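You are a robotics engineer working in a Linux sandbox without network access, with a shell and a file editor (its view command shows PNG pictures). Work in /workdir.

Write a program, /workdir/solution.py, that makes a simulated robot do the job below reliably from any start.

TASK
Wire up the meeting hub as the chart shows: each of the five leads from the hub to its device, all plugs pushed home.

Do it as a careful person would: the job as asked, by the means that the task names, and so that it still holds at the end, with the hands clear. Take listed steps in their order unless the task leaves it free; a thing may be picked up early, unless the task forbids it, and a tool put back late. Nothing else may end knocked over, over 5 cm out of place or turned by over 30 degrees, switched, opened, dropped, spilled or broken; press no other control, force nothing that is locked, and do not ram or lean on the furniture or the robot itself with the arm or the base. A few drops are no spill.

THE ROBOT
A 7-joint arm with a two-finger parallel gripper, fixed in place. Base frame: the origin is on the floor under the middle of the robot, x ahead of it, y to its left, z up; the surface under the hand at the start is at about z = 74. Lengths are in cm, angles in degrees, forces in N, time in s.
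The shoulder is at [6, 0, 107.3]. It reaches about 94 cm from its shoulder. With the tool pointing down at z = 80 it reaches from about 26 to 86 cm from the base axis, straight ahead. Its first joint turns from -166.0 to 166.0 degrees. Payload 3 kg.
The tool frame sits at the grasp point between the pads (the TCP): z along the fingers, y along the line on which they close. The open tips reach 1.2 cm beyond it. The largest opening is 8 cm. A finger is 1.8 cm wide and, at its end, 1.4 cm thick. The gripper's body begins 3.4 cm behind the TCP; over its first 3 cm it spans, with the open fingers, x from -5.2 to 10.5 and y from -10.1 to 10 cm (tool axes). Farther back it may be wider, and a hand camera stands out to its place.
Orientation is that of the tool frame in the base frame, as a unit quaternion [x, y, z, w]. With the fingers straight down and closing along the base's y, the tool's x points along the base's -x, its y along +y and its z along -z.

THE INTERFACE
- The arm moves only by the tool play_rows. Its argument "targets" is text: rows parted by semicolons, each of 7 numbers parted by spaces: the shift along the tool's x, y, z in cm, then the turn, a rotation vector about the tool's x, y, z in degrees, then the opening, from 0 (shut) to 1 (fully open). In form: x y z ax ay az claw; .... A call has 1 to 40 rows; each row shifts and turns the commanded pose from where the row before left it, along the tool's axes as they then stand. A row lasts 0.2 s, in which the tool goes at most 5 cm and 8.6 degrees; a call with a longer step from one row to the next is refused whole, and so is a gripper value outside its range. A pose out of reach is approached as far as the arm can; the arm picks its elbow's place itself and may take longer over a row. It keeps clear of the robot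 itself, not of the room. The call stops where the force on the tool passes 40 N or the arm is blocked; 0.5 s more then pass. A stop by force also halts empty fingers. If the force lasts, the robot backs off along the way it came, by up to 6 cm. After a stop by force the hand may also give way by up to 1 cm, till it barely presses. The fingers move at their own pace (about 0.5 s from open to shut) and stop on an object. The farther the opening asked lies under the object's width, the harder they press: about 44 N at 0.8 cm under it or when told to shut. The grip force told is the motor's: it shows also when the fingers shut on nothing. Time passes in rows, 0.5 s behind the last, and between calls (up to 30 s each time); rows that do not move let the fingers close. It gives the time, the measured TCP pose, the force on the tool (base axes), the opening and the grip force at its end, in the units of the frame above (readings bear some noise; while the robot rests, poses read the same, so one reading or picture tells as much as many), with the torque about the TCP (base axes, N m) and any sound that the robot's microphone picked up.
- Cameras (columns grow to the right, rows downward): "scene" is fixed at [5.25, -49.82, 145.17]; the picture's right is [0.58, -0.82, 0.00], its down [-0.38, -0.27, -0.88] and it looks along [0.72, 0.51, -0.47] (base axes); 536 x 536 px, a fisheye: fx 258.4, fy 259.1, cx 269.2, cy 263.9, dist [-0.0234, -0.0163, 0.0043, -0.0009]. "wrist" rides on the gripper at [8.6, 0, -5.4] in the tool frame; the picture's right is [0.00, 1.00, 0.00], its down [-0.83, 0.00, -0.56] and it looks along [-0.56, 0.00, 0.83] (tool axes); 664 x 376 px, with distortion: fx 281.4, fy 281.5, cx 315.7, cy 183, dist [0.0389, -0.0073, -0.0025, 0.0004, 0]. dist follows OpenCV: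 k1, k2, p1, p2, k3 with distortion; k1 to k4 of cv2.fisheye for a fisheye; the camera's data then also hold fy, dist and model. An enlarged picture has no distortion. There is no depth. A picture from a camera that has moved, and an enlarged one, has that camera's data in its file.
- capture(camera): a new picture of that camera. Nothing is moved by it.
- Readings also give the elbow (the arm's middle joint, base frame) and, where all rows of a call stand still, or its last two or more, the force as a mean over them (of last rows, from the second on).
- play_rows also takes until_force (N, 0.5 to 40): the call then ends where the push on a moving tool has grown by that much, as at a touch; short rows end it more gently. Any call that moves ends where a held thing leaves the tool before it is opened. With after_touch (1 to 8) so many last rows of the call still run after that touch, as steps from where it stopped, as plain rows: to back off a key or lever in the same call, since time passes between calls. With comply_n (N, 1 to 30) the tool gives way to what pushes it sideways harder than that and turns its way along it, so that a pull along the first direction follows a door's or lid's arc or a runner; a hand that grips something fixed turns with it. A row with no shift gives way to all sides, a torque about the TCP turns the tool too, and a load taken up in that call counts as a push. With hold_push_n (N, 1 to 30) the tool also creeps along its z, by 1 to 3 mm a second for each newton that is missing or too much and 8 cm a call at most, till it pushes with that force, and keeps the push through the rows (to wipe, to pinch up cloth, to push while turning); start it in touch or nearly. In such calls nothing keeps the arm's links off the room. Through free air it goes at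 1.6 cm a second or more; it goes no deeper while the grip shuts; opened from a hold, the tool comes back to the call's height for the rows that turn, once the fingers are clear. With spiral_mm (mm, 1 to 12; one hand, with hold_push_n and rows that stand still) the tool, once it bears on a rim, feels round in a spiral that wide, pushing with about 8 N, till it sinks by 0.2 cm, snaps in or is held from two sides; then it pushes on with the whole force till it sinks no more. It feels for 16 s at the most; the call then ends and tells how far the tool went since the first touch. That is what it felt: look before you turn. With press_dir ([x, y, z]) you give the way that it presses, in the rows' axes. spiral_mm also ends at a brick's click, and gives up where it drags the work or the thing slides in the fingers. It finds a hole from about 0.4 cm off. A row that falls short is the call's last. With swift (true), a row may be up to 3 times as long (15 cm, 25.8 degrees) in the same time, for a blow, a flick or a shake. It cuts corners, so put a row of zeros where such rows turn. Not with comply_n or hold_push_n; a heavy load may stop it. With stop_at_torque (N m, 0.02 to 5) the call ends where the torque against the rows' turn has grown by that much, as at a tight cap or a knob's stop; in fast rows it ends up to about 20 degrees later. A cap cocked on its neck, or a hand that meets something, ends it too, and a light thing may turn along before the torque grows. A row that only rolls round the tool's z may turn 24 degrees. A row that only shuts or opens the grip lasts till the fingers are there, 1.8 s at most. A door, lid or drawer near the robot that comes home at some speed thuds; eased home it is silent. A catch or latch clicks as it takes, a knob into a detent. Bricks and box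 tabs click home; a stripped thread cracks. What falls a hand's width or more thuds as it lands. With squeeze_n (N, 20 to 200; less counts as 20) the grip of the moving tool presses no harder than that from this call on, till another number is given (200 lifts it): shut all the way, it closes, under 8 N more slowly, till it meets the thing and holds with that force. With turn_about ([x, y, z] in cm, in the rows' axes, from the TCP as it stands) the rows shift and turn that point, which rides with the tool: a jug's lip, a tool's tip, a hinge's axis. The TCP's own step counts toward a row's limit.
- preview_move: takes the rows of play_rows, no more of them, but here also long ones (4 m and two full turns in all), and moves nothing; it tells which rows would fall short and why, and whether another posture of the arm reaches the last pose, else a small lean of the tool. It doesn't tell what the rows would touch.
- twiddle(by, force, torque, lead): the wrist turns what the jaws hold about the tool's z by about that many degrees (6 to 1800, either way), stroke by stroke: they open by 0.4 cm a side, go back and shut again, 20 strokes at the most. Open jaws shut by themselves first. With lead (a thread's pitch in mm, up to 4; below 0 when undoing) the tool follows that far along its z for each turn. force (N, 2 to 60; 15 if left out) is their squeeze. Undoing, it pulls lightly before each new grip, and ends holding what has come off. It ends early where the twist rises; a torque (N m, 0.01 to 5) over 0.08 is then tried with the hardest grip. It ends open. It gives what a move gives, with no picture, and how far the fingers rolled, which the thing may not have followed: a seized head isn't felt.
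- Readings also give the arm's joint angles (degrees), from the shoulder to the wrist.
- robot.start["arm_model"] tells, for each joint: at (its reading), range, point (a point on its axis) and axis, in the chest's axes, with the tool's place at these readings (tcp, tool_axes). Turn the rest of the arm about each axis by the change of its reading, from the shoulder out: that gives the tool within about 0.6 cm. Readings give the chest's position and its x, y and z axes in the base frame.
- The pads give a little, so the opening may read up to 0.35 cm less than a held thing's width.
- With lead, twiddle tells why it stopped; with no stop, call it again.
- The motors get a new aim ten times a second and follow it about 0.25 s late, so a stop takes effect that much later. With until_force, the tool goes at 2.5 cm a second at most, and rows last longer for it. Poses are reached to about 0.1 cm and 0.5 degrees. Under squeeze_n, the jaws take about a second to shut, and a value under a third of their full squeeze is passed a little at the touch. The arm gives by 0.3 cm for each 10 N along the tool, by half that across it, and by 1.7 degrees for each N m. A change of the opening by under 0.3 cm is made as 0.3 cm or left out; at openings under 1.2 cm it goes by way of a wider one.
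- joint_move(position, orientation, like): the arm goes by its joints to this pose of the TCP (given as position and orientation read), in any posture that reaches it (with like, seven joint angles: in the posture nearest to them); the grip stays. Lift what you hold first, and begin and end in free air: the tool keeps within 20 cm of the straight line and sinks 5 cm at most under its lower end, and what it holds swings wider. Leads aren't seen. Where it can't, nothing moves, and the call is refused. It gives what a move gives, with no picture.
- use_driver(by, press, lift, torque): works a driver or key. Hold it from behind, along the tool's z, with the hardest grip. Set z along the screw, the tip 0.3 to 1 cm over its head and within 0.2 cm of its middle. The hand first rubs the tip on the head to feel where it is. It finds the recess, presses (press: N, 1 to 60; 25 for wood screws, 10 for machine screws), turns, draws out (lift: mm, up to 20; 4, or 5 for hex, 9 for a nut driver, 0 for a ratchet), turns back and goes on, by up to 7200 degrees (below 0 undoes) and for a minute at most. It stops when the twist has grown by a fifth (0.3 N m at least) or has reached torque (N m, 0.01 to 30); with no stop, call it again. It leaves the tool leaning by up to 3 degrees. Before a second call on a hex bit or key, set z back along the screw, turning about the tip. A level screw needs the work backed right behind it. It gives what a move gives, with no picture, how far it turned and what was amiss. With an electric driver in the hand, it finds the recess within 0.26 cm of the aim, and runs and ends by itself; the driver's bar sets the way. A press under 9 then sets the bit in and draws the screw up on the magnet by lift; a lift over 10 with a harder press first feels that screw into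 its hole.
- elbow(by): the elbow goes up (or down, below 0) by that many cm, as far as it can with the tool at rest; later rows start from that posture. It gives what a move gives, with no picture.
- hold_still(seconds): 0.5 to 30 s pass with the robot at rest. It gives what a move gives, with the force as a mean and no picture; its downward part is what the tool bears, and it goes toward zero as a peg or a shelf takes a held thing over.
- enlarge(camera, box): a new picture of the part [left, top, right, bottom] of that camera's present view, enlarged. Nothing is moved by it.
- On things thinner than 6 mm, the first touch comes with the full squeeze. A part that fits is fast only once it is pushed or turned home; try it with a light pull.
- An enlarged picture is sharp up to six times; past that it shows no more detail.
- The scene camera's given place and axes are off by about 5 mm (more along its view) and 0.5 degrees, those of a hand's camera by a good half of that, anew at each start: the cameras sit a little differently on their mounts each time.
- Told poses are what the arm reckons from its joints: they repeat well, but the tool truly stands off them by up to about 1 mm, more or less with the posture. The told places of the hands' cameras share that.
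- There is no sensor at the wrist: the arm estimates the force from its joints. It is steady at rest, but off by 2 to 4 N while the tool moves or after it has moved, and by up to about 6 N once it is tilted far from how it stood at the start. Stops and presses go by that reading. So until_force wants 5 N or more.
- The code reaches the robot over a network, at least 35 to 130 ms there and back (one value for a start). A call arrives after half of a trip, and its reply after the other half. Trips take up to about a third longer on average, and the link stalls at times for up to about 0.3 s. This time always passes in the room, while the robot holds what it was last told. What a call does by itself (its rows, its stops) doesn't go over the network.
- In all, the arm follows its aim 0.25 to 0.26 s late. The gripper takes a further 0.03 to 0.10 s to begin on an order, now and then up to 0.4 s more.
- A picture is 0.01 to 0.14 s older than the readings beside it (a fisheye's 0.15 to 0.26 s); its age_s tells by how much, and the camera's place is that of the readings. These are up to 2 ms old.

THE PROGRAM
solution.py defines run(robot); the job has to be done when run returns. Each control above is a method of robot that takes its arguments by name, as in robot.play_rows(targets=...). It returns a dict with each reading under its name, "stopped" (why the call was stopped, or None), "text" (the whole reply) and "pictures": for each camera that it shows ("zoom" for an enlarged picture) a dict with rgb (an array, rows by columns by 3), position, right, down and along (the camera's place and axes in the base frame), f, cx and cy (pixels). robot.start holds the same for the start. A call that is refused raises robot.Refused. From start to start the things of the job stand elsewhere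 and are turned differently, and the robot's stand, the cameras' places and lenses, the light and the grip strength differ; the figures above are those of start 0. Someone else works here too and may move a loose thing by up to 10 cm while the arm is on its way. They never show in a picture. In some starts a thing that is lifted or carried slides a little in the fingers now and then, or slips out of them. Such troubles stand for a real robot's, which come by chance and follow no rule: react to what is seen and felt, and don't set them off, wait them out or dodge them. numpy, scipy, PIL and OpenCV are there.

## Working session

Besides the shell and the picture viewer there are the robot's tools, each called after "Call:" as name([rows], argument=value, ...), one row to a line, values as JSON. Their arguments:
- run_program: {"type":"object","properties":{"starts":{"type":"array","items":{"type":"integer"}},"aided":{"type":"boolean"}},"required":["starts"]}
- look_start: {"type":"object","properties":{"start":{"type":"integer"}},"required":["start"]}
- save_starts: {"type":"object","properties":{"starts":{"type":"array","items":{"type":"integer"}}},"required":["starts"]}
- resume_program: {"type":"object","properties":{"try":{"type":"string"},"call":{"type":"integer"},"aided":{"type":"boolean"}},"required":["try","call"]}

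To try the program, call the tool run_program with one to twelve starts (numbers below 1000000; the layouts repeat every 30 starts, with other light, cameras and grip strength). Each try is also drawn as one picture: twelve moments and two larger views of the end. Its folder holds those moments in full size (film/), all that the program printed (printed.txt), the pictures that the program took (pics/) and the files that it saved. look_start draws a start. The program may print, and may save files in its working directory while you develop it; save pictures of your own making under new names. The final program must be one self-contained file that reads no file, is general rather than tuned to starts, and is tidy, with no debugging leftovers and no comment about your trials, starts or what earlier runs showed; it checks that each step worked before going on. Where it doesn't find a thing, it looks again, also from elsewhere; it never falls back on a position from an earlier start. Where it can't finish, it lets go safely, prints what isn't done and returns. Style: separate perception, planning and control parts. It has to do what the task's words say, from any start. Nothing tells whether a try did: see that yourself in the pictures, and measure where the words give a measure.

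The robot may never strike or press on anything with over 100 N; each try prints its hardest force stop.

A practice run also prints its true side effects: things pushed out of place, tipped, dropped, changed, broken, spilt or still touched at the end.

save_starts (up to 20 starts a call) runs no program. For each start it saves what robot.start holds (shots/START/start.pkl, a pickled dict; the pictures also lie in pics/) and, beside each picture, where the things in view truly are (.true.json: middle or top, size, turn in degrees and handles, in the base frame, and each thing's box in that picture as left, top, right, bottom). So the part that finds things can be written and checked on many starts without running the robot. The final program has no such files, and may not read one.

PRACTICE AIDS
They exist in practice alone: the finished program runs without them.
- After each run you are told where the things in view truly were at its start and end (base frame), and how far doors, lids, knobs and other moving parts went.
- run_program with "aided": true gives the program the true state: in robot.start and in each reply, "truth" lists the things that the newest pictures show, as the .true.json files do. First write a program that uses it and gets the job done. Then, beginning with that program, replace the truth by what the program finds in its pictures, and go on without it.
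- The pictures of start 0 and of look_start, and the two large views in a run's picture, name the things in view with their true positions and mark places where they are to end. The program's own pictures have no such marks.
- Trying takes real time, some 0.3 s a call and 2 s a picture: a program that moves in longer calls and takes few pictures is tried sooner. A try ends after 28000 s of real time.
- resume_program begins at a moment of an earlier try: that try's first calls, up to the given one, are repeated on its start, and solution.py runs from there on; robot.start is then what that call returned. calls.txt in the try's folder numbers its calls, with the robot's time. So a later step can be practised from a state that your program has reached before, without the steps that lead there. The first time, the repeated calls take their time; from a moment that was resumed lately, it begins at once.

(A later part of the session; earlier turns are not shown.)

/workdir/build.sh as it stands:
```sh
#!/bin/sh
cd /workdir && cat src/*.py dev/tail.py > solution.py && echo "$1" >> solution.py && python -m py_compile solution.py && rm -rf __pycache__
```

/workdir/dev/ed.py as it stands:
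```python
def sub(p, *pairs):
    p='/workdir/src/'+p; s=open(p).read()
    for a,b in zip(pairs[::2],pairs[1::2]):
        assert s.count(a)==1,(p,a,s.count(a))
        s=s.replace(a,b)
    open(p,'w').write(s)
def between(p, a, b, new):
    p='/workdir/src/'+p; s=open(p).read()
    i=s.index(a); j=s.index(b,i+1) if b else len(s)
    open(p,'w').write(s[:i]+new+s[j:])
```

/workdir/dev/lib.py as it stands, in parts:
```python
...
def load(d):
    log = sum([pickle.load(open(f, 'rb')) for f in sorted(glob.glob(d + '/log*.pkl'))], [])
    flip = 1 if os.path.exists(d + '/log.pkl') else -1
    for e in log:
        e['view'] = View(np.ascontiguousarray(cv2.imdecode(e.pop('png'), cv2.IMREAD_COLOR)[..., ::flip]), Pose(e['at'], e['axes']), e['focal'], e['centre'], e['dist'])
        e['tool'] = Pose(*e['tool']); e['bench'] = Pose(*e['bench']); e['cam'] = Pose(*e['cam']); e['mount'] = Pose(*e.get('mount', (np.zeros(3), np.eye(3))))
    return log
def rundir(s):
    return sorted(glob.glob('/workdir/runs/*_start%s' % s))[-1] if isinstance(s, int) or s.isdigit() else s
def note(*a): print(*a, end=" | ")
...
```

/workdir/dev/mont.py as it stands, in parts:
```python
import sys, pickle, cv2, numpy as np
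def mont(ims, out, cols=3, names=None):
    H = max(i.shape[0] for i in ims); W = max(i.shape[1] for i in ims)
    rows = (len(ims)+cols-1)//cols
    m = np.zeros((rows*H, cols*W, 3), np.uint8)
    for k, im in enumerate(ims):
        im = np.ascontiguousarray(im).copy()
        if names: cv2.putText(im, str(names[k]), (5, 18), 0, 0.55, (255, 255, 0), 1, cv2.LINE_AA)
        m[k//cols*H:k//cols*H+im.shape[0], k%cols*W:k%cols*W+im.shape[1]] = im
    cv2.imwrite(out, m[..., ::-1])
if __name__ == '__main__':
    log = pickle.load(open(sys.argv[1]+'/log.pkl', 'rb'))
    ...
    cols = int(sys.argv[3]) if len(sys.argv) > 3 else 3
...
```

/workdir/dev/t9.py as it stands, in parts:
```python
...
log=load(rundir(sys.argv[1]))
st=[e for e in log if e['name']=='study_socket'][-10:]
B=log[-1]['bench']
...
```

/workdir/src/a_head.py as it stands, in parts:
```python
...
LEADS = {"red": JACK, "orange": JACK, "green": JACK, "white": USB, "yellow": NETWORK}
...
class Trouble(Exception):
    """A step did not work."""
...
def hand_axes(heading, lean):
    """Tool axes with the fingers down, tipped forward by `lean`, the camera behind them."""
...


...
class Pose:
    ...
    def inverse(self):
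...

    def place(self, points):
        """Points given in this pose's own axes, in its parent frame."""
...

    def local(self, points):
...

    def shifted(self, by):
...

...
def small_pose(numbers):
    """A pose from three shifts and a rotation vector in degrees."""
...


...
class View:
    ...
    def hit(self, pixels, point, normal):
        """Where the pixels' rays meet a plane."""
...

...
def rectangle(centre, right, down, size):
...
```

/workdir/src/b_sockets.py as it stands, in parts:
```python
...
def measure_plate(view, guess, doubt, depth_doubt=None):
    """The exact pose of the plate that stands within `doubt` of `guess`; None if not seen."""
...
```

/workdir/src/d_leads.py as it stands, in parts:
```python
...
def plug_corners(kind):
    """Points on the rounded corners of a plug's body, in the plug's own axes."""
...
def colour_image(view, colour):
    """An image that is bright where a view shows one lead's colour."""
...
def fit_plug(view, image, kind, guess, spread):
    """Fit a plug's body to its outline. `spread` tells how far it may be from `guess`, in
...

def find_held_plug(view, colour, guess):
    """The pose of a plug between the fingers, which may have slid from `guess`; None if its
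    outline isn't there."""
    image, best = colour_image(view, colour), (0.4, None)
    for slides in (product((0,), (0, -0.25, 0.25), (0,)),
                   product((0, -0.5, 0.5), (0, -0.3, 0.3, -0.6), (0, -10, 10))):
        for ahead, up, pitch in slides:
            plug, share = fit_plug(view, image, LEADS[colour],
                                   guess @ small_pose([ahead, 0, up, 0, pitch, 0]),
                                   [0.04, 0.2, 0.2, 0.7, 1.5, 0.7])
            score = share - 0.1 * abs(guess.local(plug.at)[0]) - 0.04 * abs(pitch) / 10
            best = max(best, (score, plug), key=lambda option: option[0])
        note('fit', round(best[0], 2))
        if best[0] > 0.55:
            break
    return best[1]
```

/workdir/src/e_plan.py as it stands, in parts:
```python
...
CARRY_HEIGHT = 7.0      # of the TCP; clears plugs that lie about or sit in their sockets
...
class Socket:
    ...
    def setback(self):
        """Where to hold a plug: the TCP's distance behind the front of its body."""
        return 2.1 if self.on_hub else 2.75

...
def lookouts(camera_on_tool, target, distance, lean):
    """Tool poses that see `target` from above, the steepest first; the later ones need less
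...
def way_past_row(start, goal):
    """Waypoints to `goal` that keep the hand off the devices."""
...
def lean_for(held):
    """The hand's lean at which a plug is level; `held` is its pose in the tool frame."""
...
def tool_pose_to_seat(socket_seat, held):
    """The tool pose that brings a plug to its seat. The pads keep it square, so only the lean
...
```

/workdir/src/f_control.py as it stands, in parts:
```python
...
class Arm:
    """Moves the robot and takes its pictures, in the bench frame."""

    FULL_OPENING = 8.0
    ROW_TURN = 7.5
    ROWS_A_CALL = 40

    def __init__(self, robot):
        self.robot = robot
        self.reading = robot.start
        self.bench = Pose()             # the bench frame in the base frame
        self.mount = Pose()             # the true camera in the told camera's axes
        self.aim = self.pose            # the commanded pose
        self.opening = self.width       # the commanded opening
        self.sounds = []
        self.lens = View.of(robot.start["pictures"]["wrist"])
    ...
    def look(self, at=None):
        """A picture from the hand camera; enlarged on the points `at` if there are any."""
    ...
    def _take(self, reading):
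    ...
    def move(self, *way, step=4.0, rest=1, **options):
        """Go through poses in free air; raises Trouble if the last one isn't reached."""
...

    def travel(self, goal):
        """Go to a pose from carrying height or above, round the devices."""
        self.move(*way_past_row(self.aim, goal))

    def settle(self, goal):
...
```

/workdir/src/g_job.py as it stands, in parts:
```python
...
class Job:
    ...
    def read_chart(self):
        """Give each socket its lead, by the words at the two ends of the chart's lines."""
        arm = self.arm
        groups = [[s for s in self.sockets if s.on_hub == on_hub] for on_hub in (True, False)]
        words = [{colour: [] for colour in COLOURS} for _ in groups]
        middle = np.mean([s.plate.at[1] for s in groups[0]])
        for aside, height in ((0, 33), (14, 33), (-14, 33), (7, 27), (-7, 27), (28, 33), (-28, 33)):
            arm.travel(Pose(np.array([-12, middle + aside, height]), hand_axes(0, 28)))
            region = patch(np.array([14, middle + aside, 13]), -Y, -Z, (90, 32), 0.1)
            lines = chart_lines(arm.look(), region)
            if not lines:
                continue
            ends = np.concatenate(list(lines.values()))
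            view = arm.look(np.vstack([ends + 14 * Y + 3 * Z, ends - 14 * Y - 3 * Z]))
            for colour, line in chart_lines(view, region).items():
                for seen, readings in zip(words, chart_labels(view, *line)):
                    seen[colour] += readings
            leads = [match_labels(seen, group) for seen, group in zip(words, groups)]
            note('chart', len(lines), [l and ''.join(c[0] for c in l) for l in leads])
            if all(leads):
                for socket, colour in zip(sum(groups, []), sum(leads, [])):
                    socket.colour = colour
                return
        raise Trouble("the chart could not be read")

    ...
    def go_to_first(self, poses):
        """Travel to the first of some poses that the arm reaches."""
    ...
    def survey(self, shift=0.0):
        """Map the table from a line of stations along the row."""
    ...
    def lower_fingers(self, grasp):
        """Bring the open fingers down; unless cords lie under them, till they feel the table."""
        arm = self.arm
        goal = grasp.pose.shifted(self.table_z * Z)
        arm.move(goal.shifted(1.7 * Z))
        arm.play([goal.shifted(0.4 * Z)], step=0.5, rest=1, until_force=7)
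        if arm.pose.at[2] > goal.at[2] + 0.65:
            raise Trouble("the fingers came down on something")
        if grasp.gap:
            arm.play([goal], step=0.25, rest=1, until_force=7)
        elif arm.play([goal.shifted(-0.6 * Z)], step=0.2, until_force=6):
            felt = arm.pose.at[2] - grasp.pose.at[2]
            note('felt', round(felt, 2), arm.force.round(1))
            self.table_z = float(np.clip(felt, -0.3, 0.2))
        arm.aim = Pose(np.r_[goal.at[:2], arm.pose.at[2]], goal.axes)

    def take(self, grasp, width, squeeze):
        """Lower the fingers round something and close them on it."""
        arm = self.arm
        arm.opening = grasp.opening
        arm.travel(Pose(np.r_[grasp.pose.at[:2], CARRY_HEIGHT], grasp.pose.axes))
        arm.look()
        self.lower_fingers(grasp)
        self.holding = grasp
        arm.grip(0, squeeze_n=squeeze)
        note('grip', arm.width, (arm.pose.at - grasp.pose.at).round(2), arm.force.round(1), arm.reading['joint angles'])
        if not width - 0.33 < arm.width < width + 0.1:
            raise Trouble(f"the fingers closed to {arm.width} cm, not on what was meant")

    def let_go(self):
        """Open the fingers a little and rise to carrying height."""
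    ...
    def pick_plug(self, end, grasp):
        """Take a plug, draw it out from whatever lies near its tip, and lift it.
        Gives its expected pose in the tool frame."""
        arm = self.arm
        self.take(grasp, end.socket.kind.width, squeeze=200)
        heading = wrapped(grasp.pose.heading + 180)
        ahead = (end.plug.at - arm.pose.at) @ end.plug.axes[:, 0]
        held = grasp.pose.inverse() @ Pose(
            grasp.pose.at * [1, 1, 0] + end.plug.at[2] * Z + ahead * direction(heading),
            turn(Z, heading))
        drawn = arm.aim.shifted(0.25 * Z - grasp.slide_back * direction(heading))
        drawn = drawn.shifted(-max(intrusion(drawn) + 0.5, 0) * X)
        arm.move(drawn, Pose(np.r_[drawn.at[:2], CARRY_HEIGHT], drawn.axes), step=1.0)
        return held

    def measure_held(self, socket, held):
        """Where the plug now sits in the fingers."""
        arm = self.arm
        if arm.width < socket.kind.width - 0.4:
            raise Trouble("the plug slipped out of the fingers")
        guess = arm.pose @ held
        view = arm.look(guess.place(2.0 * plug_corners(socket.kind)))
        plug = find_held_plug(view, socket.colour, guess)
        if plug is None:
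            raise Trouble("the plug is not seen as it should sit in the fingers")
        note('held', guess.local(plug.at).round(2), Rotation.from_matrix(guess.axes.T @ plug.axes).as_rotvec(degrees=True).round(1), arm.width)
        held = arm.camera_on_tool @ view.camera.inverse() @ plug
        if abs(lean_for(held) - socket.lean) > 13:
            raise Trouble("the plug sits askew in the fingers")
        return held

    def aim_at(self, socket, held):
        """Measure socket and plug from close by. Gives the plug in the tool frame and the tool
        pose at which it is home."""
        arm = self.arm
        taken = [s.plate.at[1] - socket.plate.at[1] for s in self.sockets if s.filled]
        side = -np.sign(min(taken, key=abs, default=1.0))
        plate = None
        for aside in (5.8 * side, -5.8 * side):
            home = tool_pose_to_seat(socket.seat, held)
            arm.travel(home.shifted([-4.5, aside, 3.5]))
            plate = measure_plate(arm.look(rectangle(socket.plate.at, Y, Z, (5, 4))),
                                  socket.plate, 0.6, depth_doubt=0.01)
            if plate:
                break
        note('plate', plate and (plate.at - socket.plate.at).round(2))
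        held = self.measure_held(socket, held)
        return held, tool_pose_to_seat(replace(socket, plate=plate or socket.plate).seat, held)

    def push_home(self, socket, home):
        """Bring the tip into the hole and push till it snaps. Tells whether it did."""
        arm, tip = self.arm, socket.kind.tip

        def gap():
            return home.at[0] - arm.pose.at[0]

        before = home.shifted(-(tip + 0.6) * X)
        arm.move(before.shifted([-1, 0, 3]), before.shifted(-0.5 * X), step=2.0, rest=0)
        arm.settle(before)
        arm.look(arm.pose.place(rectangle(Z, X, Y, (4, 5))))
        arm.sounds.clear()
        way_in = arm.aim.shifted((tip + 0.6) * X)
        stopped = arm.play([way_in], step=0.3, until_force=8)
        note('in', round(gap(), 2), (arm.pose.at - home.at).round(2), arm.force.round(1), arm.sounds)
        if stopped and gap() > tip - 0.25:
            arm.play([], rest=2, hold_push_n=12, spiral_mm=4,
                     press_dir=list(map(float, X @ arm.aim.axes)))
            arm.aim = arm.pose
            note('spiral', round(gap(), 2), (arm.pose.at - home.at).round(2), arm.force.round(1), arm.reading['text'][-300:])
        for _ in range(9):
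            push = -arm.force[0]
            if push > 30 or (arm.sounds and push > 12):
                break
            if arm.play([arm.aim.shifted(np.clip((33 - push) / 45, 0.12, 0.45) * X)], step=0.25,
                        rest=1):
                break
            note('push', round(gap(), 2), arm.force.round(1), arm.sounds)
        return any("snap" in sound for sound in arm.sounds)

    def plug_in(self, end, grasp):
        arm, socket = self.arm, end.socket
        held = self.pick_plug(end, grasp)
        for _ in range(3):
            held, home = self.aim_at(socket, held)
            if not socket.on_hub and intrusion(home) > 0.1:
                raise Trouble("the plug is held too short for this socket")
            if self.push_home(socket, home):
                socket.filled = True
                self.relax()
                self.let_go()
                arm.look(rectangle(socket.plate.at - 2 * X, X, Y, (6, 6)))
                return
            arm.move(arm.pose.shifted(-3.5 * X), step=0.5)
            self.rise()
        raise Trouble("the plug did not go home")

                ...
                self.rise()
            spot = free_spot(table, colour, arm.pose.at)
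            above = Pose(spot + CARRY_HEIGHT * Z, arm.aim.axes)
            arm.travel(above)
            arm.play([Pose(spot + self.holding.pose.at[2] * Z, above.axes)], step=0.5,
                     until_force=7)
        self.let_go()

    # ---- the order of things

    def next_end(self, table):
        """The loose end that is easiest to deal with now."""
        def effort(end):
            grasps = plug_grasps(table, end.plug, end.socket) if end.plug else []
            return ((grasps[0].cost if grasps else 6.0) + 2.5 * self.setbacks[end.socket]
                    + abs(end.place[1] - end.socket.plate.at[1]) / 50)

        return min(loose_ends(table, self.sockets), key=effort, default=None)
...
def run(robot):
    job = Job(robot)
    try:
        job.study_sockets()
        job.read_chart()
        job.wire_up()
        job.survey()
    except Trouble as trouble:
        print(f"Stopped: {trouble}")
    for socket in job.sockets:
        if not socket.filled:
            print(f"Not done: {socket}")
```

```bash
cd /workdir && grep -nE "stopped in row [0-9]+: the force on the tool (passed|went|rose)|blocked|40 N" runs/011_start132/replies.txt | cut -c1-700 | head; grep -E "^(64[2-9]|65[0-2]) " runs/011_start132/replies.txt | cut -c1-330; sed -n 150,185p runs/011_start132/notes.txt | cut -c1-150; cd dev; cat > t10.py <<'E'
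from lib import *
np.set_printoptions(precision=2,suppress=True,linewidth=170)
log=load(rundir(sys.argv[1]))
st=[e for e in log if e['name']=='study_socket'][-10:]
B=log[-1]['bench']
def inb(e): return replace(e['view'],camera=B.inverse()@e['bench']@e['view'].camera)
pl=[]
for e in st:
    v=inb(e); c=v.hit([[v.rgb.shape[1]/2,v.rgb.shape[0]/2]],np.zeros(3),X)[0]-0.6*Z
    pl.append(measure_plate(v,Pose(c),1.3))
for i,e in enumerate(log):
    if e['name']!='aim_at': continue
    v=inb(e); c=v.hit([[v.rgb.shape[1]/2,v.rgb.shape[0]/2]],np.zeros(3),X)[0]
    p=min(pl,key=lambda p:abs(p.at[1]-c[1]))
    q=measure_plate(v,p,0.6,0.01); q2=measure_plate(v,p,0.6,0.3)
    print(i,q and q.at-p.at,q2 and q2.at-p.at)
E
python t10.py /workdir/runs/009_start132
```

```text
215:310 play_rows {} 2 | t: 312.5 | position: [19.67, 80.09, 78.44] | wrist_force: [-3.8, -6.6, 0.3] | gripper_width: 1.12 | grip_force: 31.3 | joint angles: [-66.9, -77.1, 131.5, 66.6, 45.0, 35.0, 24.3] | joints allow a turn about the tool's z of: [100.0, -250.0] | stops so far: 1, the hardest at 48 N | stopped in row 2: the force on the tool passed its limit at 48 N (the readings are from after the stop); the commanded pose is now the measured one
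465:649 play_rows {} 4 | t: 666.0 | position: [63.39, 29.71, 81.25] | wrist_force: [8.5, -7.9, -3.6] | gripper_width: 1.58 | grip_force: 31.3 | joint angles: [-99.3, -55.0, 126.1, 112.7, 100.2, 35.0, -80.9] | joints allow a turn about the tool's z of: [200.0, -130.0] | stops so far: 2, the hardest at 48 N | stopped in row 4: the force on the tool passed its limit at 48 N (the readings are from after the stop); the commanded pose is now the measured one
642 play_rows {} 2 | t: 654.6 | position: [65.43, 22.52, 77.68] | wrist_force: [-0.7, -1.2, 1.0] | gripper_width: 4.1 | grip_force: 0.1 | joint angles: [-94.8, -72.8, 120.9, 110.7, 77.3, 27.8, 9.5] | joints allow a turn about the tool's z of: [110.0, -300.0] | stops so far: 1, the hardest at 48 N
643 play_rows {'until_force': 7} 4 | t: 656.0 | position: [65.48, 22.5, 76.4] | wrist_force: [-0.2, -0.7, 1.0] | gripper_width: 4.1 | grip_force: 0.0 | joint angles: [-95.7, -73.8, 122.1, 109.7, 78.3, 27.0, 9.3] | joints allow a turn about the tool's z of: [110.0, -310.0] | stops so far: 1, the hardest at 48 N
644 play_rows {'until_force': 7} 3 | t: 657.1 | position: [65.48, 22.47, 76.06] | wrist_force: [-0.6, -0.5, 0.0] | gripper_width: 4.1 | grip_force: 0.1 | joint angles: [-95.9, -74.1, 122.5, 109.4, 78.5, 26.7, 9.2] | joints allow a turn about the tool's z of: [110.0, -310.0] | stops so far: 1, the hardest at 48 N
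645 play_rows {'squeeze_n': 200} 3 | t: 658.5 | position: [65.48, 22.49, 76.02] | wrist_force: [-1.4, -0.8, 0.6] | mean force: [-1.2, -0.65, 0.51] | gripper_width: 1.57 | grip_force: 31.7 | joint angles: [-95.9, -74.2, 122.5, 109.4, 78.5, 26.7, 9.3] | joints allow a turn about the tool's z of: [110.0, -310.0] | stops so far: 1, 
646 play_rows {} 9 | t: 660.9 | position: [63.63, 23.34, 80.71] | wrist_force: [-1.6, -0.4, -0.6] | gripper_width: 1.57 | grip_force: 31.1 | joint angles: [-89.9, -69.6, 117.8, 115.3, 74.9, 29.2, 10.9] | joints allow a turn about the tool's z of: [110.0, -300.0] | stops so far: 1, the hardest at 48 N
647 play_rows {} 11 | t: 663.6 | position: [68.48, 25.11, 81.84] | wrist_force: [-0.9, -0.2, -0.2] | gripper_width: 1.57 | grip_force: 31.1 | joint angles: [-109.0, -56.5, 125.6, 107.3, 97.8, 42.3, -85.9] | joints allow a turn about the tool's z of: [200.0, -120.0] | stops so far: 1, the hardest at 48 N
649 play_rows {} 4 | t: 666.0 | position: [63.39, 29.71, 81.25] | wrist_force: [8.5, -7.9, -3.6] | gripper_width: 1.58 | grip_force: 31.3 | joint angles: [-99.3, -55.0, 126.1, 112.7, 100.2, 35.0, -80.9] | joints allow a turn about the tool's z of: [200.0, -130.0] | stops so far: 2, the hardest at 48 N | stopped in row 4: the for
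650 play_rows {} 2 | t: 667.0 | position: [63.66, 29.97, 80.82] | wrist_force: [4.3, -5.3, -1.4] | gripper_width: 1.58 | grip_force: 31.0 | joint angles: [-99.9, -55.8, 126.5, 111.7, 100.7, 35.2, -81.0] | joints allow a turn about the tool's z of: [200.0, -130.0] | stops so far: 2, the hardest at 48 N
651 play_rows {'until_force': 7} 11 | t: 670.1 | position: [63.57, 30.22, 76.05] | wrist_force: [0.2, -1.0, 0.4] | gripper_width: 1.57 | grip_force: 31.0 | joint angles: [-102.9, -60.9, 130.6, 108.2, 106.7, 34.4, -84.9] | joints allow a turn about the tool's z of: [210.0, -130.0] | stops so far: 2, the hardest at 48 N | stopped 
652 play_rows {} 3 | t: 671.5 | position: [63.56, 30.24, 76.04] | wrist_force: [-0.4, -0.7, 0.2] | mean force: [-0.29, -0.71, 0.24] | gripper_width: 2.48 | grip_force: 0.2 | joint angles: [-102.9, -60.9, 130.6, 108.2, 106.7, 34.4, -84.9] | joints allow a turn about the tool's z of: [210.0, -130.0] | stops so far: 2, the hardest 
[575 591s] push -0.45 [-19.5  -5.    2.9] ['heard: snap']
[599 611s] END the green lead at its device [-10.   43.6   0.6] 53 28 1.0 open 2.3 gap 0.0
[604 618s] felt 0.53 [-2.2 -1.6  2. ]
[605 619s] grip 1.12 [0.13 0.16 0.54] [-0.9 -0.8  0.2] [-63.9, -66.3, 142.7, 82.9, 83.5, 29.1, -64.1]
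[608 625s] plate [0.01 0.18 0.38]
[609 625s] fit 0.66
[609 625s] held [ 0.05 -0.03 -0.16] [-0.4 -0.5  0.1] 1.12
[614 631s] in 0.25 [-0.25 -0.05 -0.03] [-0.4  0.1 -1.1] []
[615 632s] push 0.19 [-13.5  -5.6   2.5] []
[616 633s] push -0.19 [-14.9  -5.    2.6] ['heard: snap']
[639 650s] END the white lead at its device [-10.2 -33.3   0.5] -45 4 3.7 open 4.1 gap 0.5
[645 658s] grip 1.57 [0.21 0.05 0.35] [-1.6  0.4  0.6] [-95.9, -74.2, 122.5, 109.4, 78.5, 26.7, 9.3]
[649 666s] TROUBLE stopped in row 4: the force on the tool passed its limit at 48 N (the readings are from after the stop); the commanded pose is now 
[672 689s] END the white lead at its device [ -5.1 -25.7   0.5] -13 24 0.0 open 2.8 gap 0.0
[677 696s] felt 0.38 [-1.8  0.8  0.3]
[678 697s] grip 1.61 [ 0.02 -0.01  0.39] [-2.1  0.6 -0.1] [-98.0, -66.9, 126.2, 107.4, 109.0, 34.8, -70.2]
[681 701s] plate [ 0.01 -0.1   0.31]
[682 701s] fit 0.4
[682 701s] fit 0.4
[682 701s] TROUBLE the plug is not seen as it should sit in the fingers
[705 727s] END the white lead at its device [ -8.1 -36.3   0.5] -47 18 2.0 open 2.8 gap 0.5
[711 736s] grip 1.61 [ 0.02 -0.15  0.15] [-1.3  0.4  1. ] [-101.9, -75.6, 122.0, 104.0, 97.8, 30.1, -29.2]
[714 740s] plate [ 0.01 -0.07  0.28]
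[715 740s] fit 0.4
[715 740s] fit 0.4
[715 740s] TROUBLE the plug is not seen as it should sit in the fingers
[738 766s] END the white lead at its device [ -7.4 -35.4   0.5] -41 20 3.0 open 2.8 gap 0.5
[744 775s] grip 1.62 [-0.01  0.02  0.27] [-0.1 -0.4  2.7] [-101.9, -74.3, 122.4, 104.1, 101.2, 31.2, -38.3]
[747 780s] plate [ 0.01 -0.08  0.29]
[748 780s] fit 0.4
[748 780s] fit 0.4
[748 780s] TROUBLE the plug is not seen as it should sit in the fingers
[771 805s] END the white lead at its device [ -7.6 -36.1   0.5] -43 18 2.0 open 2.8 gap 0.5
[777 813s] grip 1.61 [-0.04 -0.01  0.25] [-0.4  0.4  2.6] [-102.6, -74.5, 122.6, 103.7, 99.7, 30.2, -35.0]
[780 818s] plate [ 0.01 -0.08  0.28]
[781 818s] fit 0.4
42 None None
43 [0.   0.01 0.01] [0.02 0.   0.  ]
54 [ 0.   -0.08  0.08] [ 0.04 -0.08  0.07]
65 [0.   0.05 0.01] [ 0.04  0.04 -0.  ]
76 [ 0.   -0.05  0.01] [ 0.05 -0.05  0.  ]
87 None None
88 None None
91 None None
92 None None
95 None None
96 None None
106 [-0.   -0.01 -0.02] [-0.   -0.01 -0.02]
```

View /workdir/runs/011_start132/film.png

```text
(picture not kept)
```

```bash
cd /workdir/dev && cat > edit1.py <<'E'
from ed import *
sub('f_control.py',
'''    def travel(self, goal):
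        """Go to a pose from carrying height or above, round the devices."""
        self.move(*way_past_row(self.aim, goal))
''','''    def travel(self, goal, **options):
        """Go to a pose from carrying height or above, round the devices."""
        self.move(*way_past_row(self.aim, goal), **options)
        self.raise_elbow()

    def carry(self, goal):
        """Travel with a plug, slowly enough to stop when its cord catches."""
        self.travel(goal, until_force=self.CORD_PULL)

    def raise_elbow(self):
        """Keep to one posture, since the told poses of different postures don't agree."""
        if abs(self.reading["joint angles"][2]) > 20:
            before = self.reading["joint angles"]
            try:
                self._take(self.robot.elbow(by=15))
            except self.robot.Refused as e:
                note('elbow refused', e)
''',
'''    ROWS_A_CALL = 40
''','''    ROWS_A_CALL = 40
    CORD_PULL = 12
''')
sub('e_plan.py','else 2.75','else 2.85')
between('d_leads.py','def find_held_plug',None,'''def find_held_plug(view, colour, guess):
    """The pose of a plug between the fingers, which may have slid from `guess`, and how much
    of its outline was found."""
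    image, best = colour_image(view, colour), (None, 0.0)
    for slides in (product((0, -0.25, 0.25), (0,)), product((0, -0.3, 0.3, -0.6), (-9, 9))):
        for up, pitch in slides:
            plug, share = fit_plug(view, image, LEADS[colour],
                                   guess @ small_pose([0, 0, up, 0, pitch, 0]),
                                   [0.04, 0.2, 0.2, 0.7, 1.5, 0.7])
            best = max(best, (plug, share - 0.005 * abs(pitch)), key=lambda fit: fit[1])
        if best[1] > 0.55:
            break
    return best


def gap_of_seated_plug(view, colour, seat):
    """How far a plug stands out of its socket, seen from above; None if no plug is there."""
    image = colour_image(view, colour)
    fits = [fit_plug(view, image, LEADS[colour], seat.shifted(-out * X),
                     [0.4, 0.3, 0.05, 0.5, 0.5, 1.0]) for out in (0, 0.3, 0.6, 0.9, 1.2)]
    plug, share = max(fits, key=lambda fit: fit[1])
    note('seated', colour, seat.local(plug.at).round(2), round(share, 2))
    return -float(seat.local(plug.at)[0]) if share > 0.5 else None
''')
sub('g_job.py',
'''            self.table_z = float(np.clip(felt, -0.3, 0.2))''','''            self.table_z = float(np.clip(felt - 0.1, -0.4, 0.4))''',
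'''        arm.look()
        self.lower_fingers''','''        self.lower_fingers''',
'''        arm.move(drawn, Pose(np.r_[drawn.at[:2], CARRY_HEIGHT], drawn.axes), step=1.0)
''','''        arm.move(drawn, Pose(np.r_[drawn.at[:2], CARRY_HEIGHT], drawn.axes), step=1.0,
                 until_force=arm.CORD_PULL)
''')
between('g_job.py','    def measure_held','    def push_home','''    def measure_held(self, socket, held):
        """Where the plug now sits in the fingers. If it doesn't stand out against what is behind
        it, the hand tips down to see it against the table."""
        arm, fits = self.arm, []
        for lean in (None, 0):
            if lean is not None:
                arm.move(Pose(arm.aim.at - 2 * X, hand_axes(0, lean)))
            if arm.width < socket.kind.width - 0.4:
                raise Trouble("the plug slipped out of the fingers")
            guess = arm.pose @ held
            view = arm.look(guess.place(2.0 * plug_corners(socket.kind)))
            plug, share = find_held_plug(view, socket.colour, guess)
            note('held', round(share, 2), guess.local(plug.at).round(2), Rotation.from_matrix(guess.axes.T @ plug.axes).as_rotvec(degrees=True).round(1), arm.width)
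            fits.append((share, arm.camera_on_tool @ view.camera.inverse() @ plug))
            if share > 0.95:
                break
        share, held = max(fits, key=lambda fit: fit[0])
        if share < 0.4:
            raise Trouble("the plug is not seen as it should sit in the fingers")
        if abs(lean_for(held) - socket.lean) > 13:
            raise Trouble("the plug sits askew in the fingers")
        return held

    def aim_at(self, socket, held):
        """Measure socket and plug from close by. Gives the plug in the tool frame and the tool
        pose at which it is home."""
        arm = self.arm
        taken = [s.plate.at[1] - socket.plate.at[1] for s in self.sockets if s.filled]
        side = -np.sign(min(taken, key=abs, default=1.0))
        plate = None
        for aside in (5.8 * side, -5.8 * side):
            home = tool_pose_to_seat(socket.seat, held)
            arm.carry(home.shifted([-4.5, aside, 3.5]))
            plate = measure_plate(arm.look(rectangle(socket.plate.at, Y, Z, (5, 4))),
                                  socket.plate, 0.6, depth_doubt=0.1)
            if plate:
                break
        note('plate', plate and (plate.at - socket.plate.at).round(2), arm.reading['joint angles'])
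        held = self.measure_held(socket, held)
        return held, tool_pose_to_seat(replace(socket, plate=plate or socket.plate).seat, held)

''')
sub('g_job.py','if stopped and gap() > tip - 0.25:','if stopped and gap() > (tip + 0.5) / 2:',
'''                self.let_go()
                arm.look(rectangle(socket.plate.at - 2 * X, X, Y, (6, 6)))
''','''                self.let_go()
''',
'''    # ---- the order of things
''','''    def inspect(self, socket):
        """How far the plug stands out of a socket; None if there is none."""
        arm, seat = self.arm, socket.seat
        self.go_to_first(lookouts(arm.camera_on_tool, seat.at + 9 * X, 33, -16))
        return gap_of_seated_plug(arm.look(rectangle(seat.at, X, Y, (8, 7))), socket.colour, seat)

    # ---- the order of things
''',
'''        job.survey()
''','''        for socket in job.sockets:
            job.inspect(socket)
''')
E
python edit1.py && cd .. && ./build.sh
```

```text
(no output)
```

Call:
run_program(starts=[132,137], aided=true)

```text
start 132: the program ran to its end; ended at 578 s after 517 calls; force stops 0; side effects: none; picture: runs/013_start132/film.png
truly, at the start (base frame, cm): green lead middle [16.0, 56.6, 74.3]; green plug middle [29.2, 64.2, 74.6], turned -81.0 degrees; green plug middle [30.8, 53.3, 74.6], turned -81.0 degrees; red lead middle [5.4, 71.6, 74.3]; red plug middle [16.6, 81.8, 74.6], turned -69.0 degrees; red plug middle [20.6, 71.5, 74.6], turned -69.0 degrees; orange lead middle [38.4, 34.8, 74.3]; orange plug middle [43.4, 49.0, 74.6], turned -44.0 degrees; orange plug middle [51.8, 41.9, 74.6], turned -41.0 degrees; white lead middle [31.3, 42.1, 74.3]; white plug middle [40.3, 54.6, 74.5], turned -55.0 degrees; white plug middle [45.6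, 44.4, 74.5], turned -54.0 degrees; yellow lead middle [51.9, 21.6, 74.3]; yellow plug middle [65.1, 28.9, 74.6], turned -82.0 degrees; yellow plug middle [66.6, 18.0, 74.6], turned -82.0 degrees
truly, at the end (base frame, cm): green lead middle [22.2, 61.8, 75.3]; green plug middle [20.7, 80.8, 77.2], turned -45.0 degrees; green plug middle [41.0, 60.6, 77.2], turned -45.0 degrees; red lead middle [30.3, 56.1, 75.8]; red plug middle [31.4, 70.3, 77.2], turned -45.0 degrees; red plug middle [44.2, 57.5, 77.2], turned -45.0 degrees; orange lead middle [44.4, 38.0, 75.3]; orange plug middle [47.2, 54.3, 77.2], turned -45.0 degrees; orange plug middle [61.1, 40.6, 77.2], turned -45.0 degrees; white lead middle [50.3, 33.1, 75.6]; white plug middle [50.2, 51.1, 77.2], turned -45.0 degrees; white plug middle [68.3, 33.0, 77.2], turned -44.0 degrees; yellow lead middle [56.7, 28.4, 75.4]; yellow plug middle [53.5, 48.1, 77.2], turned -45.0 degrees; yellow plug middle [76.4, 25.2, 77.2], turned -46.0 degrees; sticky note pad middle [89.9, 41.9, 74.5], turned -41.0 degrees

start 137: the program ran to its end; ended at 928 s after 783 calls; force stops 0; side effects: none; picture: runs/013_start137/film.png
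truly, at the start (base frame, cm): green lead middle [16.7, 61.7, 74.3]; green plug middle [21.5, 76.1, 74.6], turned -40.0 degrees; green plug middle [30.0, 69.1, 74.6], turned -40.0 degrees; red lead middle [-4.1, 48.6, 74.0]; red plug middle [-2.8, 63.7, 74.6], turned -26.0 degrees; red plug middle [7.1, 58.8, 74.6], turned -26.0 degrees; orange lead middle [32.9, 24.7, 74.3]; orange plug middle [39.0, 38.6, 74.6], turned -44.0 degrees; orange plug middle [46.9, 30.9, 74.6], turned -44.0 degrees; white lead middle [23.5, 33.6, 74.2]; white plug middle [26.5, 48.2, 74.5], turned -33.0 degrees; white plug middle [35.7, 42.2, 74.5], turned -33.0 degrees; yellow lead middle [33.8, 16.8, 74.3]; yellow plug middle [40.6, 30.2, 74.6], turned -48.0 degrees; yellow plug middle [47.9, 22.0, 74.6], turned -48.0 degrees
truly, at the end (base frame, cm): green lead middle [12.2, 57.9, 75.2]; green plug middle [10.2, 77.3, 77.2], turned -45.0 degrees; green plug middle [30.4, 57.0, 77.2], turned -45.0 degrees; red lead middle [25.5, 51.2, 76.8]; red plug middle [20.8, 66.7, 77.2], turned -44.0 degrees; red plug middle [33.6, 53.9, 77.2], turned -45.0 degrees; orange lead middle [36.1, 33.0, 75.2]; orange plug middle [36.6, 50.8, 77.2], turned -45.0 degrees; orange plug middle [50.5, 37.0, 77.2], turned -45.0 degrees; white lead middle [39.3, 30.0, 75.5]; white plug middle [39.6, 47.5, 77.1], turned -44.0 degrees; white plug middle [57.7, 29.4, 77.2], turned -45.0 degrees; yellow lead middle [46.1, 24.9, 75.3]; yellow plug middle [42.9, 44.6, 77.2], turned -45.0 degrees; yellow plug middle [65.8, 21.6, 77.2], turned -46.0 degrees; sticky note pad middle [79.3, 38.3, 74.5], turned -41.0 degrees
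Trouble with the yellow lead at its device: a pose was not reached
Trouble with the red lead at the hub: the fingers came down on something
Trouble with the red lead at the hub: the fingers came down on something
```

```bash
cd /workdir; grep -v push runs/013_start132/notes.txt | cut -c1-130; ls -la runs/013_start132 | head -12
```

```text
[33 32s] mount 40 [-0.1   0.06  0.08] [ 0.29 -0.13 -0.48] 0.017
[57 52s] bench [50.21 53.09 73.77] 45.1 [8.000e-02 7.861e+01 6.000e-02]
[61 56s] chart 4 ['growy', 'growy']
[81 73s] END the orange lead at the hub [-8.   2.   0.6] 1 42 0.0 open 2.3 gap 0.0
[85 79s] felt 0.07 [-0.4  0.4 -0.7]
[86 81s] grip 1.12 [0.07 0.1  0.07] [-0.6  0.1 -0.2] [53.1, 39.5, -1.1, 120.9, -9.2, 4.7, 15.5]
[89 88s] plate [-0.01 -0.04 -0.  ] [44.8, 32.8, 2.7, 120.4, -7.8, 12.0, 8.9]
[90 88s] held 0.69 [ 0.03  0.04 -0.09] [-0.6  0.9 -0.2] 1.12
[92 89s] held 0.71 [ 0.06 -0.   -0.1 ] [-0.9  0.6 -0.4] 1.12
[97 95s] in 0.36 [-0.36  0.03 -0.09] [ 1.1  0.9 -0.8] []
[121 115s] END the yellow lead at its device [-13.5 -36.2   0.6] -37 28 1.0 open 2.6 gap 0.0
[125 122s] felt 0.04 [-2.   0.9  0.5]
[126 123s] grip 1.42 [0.02 0.02 0.04] [-1.3  0.8 -0.2] [25.2, 43.0, -4.9, 124.0, 13.4, -14.6, 0.8]
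[130 138s] plate [ 0.04 -0.06 -0.04] [-5.0, 46.0, 20.0, 102.3, 13.7, 11.3, -51.3]
[131 138s] held 0.5 [ 0.05  0.01 -0.09] [-0.5  1.  -0.1] 1.42
[133 140s] held 0.62 [ 0.09  0.03 -0.09] [-0.1  0.7 -0.3] 1.42
[138 146s] in 0.66 [-0.66  0.04 -0.02] [ 3.3 -1.6 -1.8] []
[165 169s] END the green lead at the hub [-13.8  14.1   0.6] -36 42 0.0 open 2.3 gap 0.0
[169 175s] felt 0.06 [-1.4 -1.   1.3]
[170 176s] grip 1.12 [-0.07  0.03  0.06] [-0.9 -0.8  0.6] [84.3, 38.6, -17.0, 122.1, -12.1, 13.8, 74.2]
[173 185s] plate [ 0.02  0.03 -0.08] [66.8, 37.2, -1.1, 110.7, -15.1, 18.5, 34.7]
[174 185s] held 0.56 [ 0.06  0.02 -0.1 ] [-0.1  2.   0.1] 1.12
[176 186s] held 0.59 [ 0.07  0.01 -0.09] [-0.1  1.4 -0.3] 1.12
[180 191s] in 0.35 [-0.35 -0.03 -0.06] [-0.8  0.4 -0.7] []
[204 212s] END the orange lead at its device [-7.  -8.9  0.6] 5 28 0.0 open 2.3 gap 0.0
[208 218s] felt 0.08 [-1.3  0.  -0.2]
[209 219s] grip 1.1 [0.12 0.09 0.09] [-1.3  0.  -0.4] [31.8, 42.5, 11.5, 126.3, 8.4, -16.5, -20.0]
[212 229s] plate [ 0.03 -0.05 -0.02] [13.5, 36.2, 16.5, 124.0, 2.3, -5.9, -22.7]
[213 229s] held 0.48 [ 0.06  0.01 -0.12] [-0.4  1.4 -0. ] 1.1
[215 231s] held 0.57 [ 0.09  0.01 -0.11] [-0.4  1.   0.1] 1.1
[220 238s] in 0.65 [-0.65  0.05 -0.06] [ 2.4 -0.  -1.1] []
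[249 263s] END the white lead at the hub [-5.9  8.2  0.5] -10 36 0.0 open 2.8 gap 0.0
[253 270s] felt 0.06 [-1.5 -0.1  0.4]
[254 271s] grip 1.61 [0.03 0.03 0.06] [-1.5 -0.2  0.2] [60.9, 42.6, -3.9, 113.2, -18.5, 10.6, 40.6]
[257 282s] plate [ 0.01 -0.06 -0.03] [34.3, 32.8, 8.2, 120.7, -16.5, 12.0, 11.4]
[258 282s] held 0.71 [-0.04  0.02 -0.07] [-0.2  0.5 -0. ] 1.61
[260 283s] held 0.68 [-0.03  0.01 -0.11] [-0.1  0.4 -0. ] 1.61
[265 289s] in 0.41 [-0.41  0.   -0.04] [-1.1 -0.7 -1.8] []
[292 312s] END the green lead at its device [-7.2 22.9  0.6] -35 20 0.0 open 2.3 gap 0.0
[296 319s] felt 0.02 [-0.9 -0.2  0.7]
[297 320s] grip 1.1 [-0.01 -0.01  0.02] [-1.  -0.1  0.6] [84.9, 48.1, -12.5, 100.9, -40.4, 25.9, 102.8]
[300 333s] plate [ 0.04  0.02 -0.07] [85.8, 58.9, 2.0, 71.3, -38.0, 33.9, 70.3]
[301 333s] held 0.5 [ 0.02  0.02 -0.07] [-1.2  0.9 -0.4] 1.1
[303 335s] held 0.5 [ 0.07  0.05 -0.08] [-0.7  0.4 -0.1] 1.1
[307 341s] in 0.52 [-0.52 -0.04 -0.01] [-1.4 -0.1 -0.8] []
[335 365s] END the red lead at its device [-3.6 44.1  0.6] -23 14 0.2 open 2.3 gap 0.0
[339 372s] felt -0.04 [-1.1 -0.6  1.3]
[340 373s] grip 1.1 [ 0.12  0.04 -0.03] [-0.5 -0.5  1. ] [94.1, 76.0, -13.2, 48.3, -18.4, 47.7, 81.7]
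[343 383s] plate [ 0.04  0.03 -0.06] [87.3, 44.6, -12.7, 101.2, -31.0, 13.1, 63.9]
[344 383s] held 0.56 [ 0.05  0.01 -0.12] [-0.2  0.7 -0.4] 1.1
[346 385s] held 0.51 [ 0.14  0.01 -0.16] [-0.5  0.4 -0.7] 1.1
[351 392s] in 0.4 [-0.4  -0.03 -0.01] [ 1.   1.3 -0.8] []
[377 413s] END the yellow lead at the hub [ -6.5 -27.6   0.6] -7 40 1.0 open 2.6 gap 0.0
[381 419s] felt 0.04 [-1.   0.1  0.3]
[382 421s] grip 1.43 [0.19 0.03 0.04] [-0.8 -0.2 -0.2] [25.0, 44.1, 1.8, 110.6, 11.6, 10.6, -23.4]
[385 434s] plate [ 0.01 -0.09 -0.04] [41.3, 32.8, -0.5, 120.2, 7.1, 11.8, -10.7]
[386 434s] held 0.69 [-0.    0.   -0.08] [-0.2  1.5  0.2] 1.43
[388 436s] held 0.73 [ 0.03  0.01 -0.12] [-0.3  1.5  0.1] 1.43
[394 442s] in 0.55 [-0.55  0.04 -0.01] [ 1.9  0.4 -1.2] []
[419 463s] END the red lead at the hub [-8.1 33.8  0.6] 12 42 0.0 open 2.3 gap 0.0
[423 470s] felt 0.03 [-1.6 -0.4  1.1]
[424 471s] grip 1.12 [ 0.12 -0.03  0.03] [-1.1 -0.4  0.7] [75.5, 52.6, 3.1, 92.4, -21.3, 21.9, 39.3]
[427 488s] plate [ 0.05 -0.09 -0.06] [45.9, 33.2, 4.9, 119.8, -17.6, 12.2, 21.2]
[428 488s] held 0.56 [ 0.05  0.03 -0.1 ] [ 0.1  0.8 -0.1] 1.12
[430 490s] held 0.56 [ 0.07  0.03 -0.11] [-0.7  0.9  0.2] 1.12
[435 496s] in 0.42 [-0.42  0.07 -0.03] [ 0.3 -0.7 -0.2] []
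[460 518s] END the white lead at its device [-8.9 -3.5  0.5] 14 28 0.0 open 2.8 gap 0.0
[464 524s] felt 0.08 [-1.1 -0.7 -0.2]
[465 526s] grip 1.61 [ 0.18 -0.11  0.09] [-0.9 -1.  -0.4] [32.6, 41.4, 12.9, 129.8, -1.3, -17.6, -17.9]
[469 543s] plate [ 0.02 -0.06  0.02] [0.4, 40.6, 21.8, 115.1, 7.3, 1.9, -38.3]
[470 543s] held 0.5 [ 0.03  0.01 -0.08] [0.2 0.3 0.6] 1.61
[472 545s] held 0.54 [ 0.06  0.04 -0.11] [-0.2  0.4  0.8] 1.61
[477 551s] in 0.51 [-0.51  0.03  0.04] [-1.3  0.4 -0.8] []
[488 563s] seated green [-0.12 -0.04 -0.01] 0.87
[492 565s] seated red [ 0.01 -0.01 -0.04] 0.92
[495 567s] seated green [ 0.05 -0.   -0.04] 0.84
[498 568s] seated red [ 0.08 -0.04 -0.06] 0.84
[501 570s] seated orange [-0.1  -0.   -0.02] 0.88
[504 571s] seated white [-0.01 -0.04 -0.05] 0.91
[507 573s] seated yellow [ 0.03 -0.06  0.01] 0.88
[510 575s] seated orange [ 0.01 -0.04 -0.03] 0.89
[513 576s] seated white [-0.03 -0.07 -0.01] 0.91
[517 578s] seated yellow [-0.03  0.01 -0.  ] 0.92
[517 578s] wall 804 cpu 27
total 12068
drwxr-xr-x  4 agent agent    4096 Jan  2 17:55 .
drwxr-xr-x 27 agent agent    4096 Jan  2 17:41 ..
-rw-r--r--  1 agent agent   11045 Jan  1  1970 calls.txt
drwxr-xr-x  2 agent agent    4096 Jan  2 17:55 film
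-rw-r--r--  1 agent agent 1069908 Jan  1  1970 film.png
-rw-r--r--  1 agent agent 8010326 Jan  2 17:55 log00.pkl
-rw-r--r--  1 agent agent 3063259 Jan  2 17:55 log01.pkl
-rw-r--r--  1 agent agent    6989 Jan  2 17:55 notes.txt
drwxr-xr-x  2 agent agent   12288 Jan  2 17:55 pics
-rw-r--r--  1 agent agent       0 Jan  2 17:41 printed.txt
-rw-r--r--  1 agent agent   84965 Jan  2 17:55 replies.txt
```

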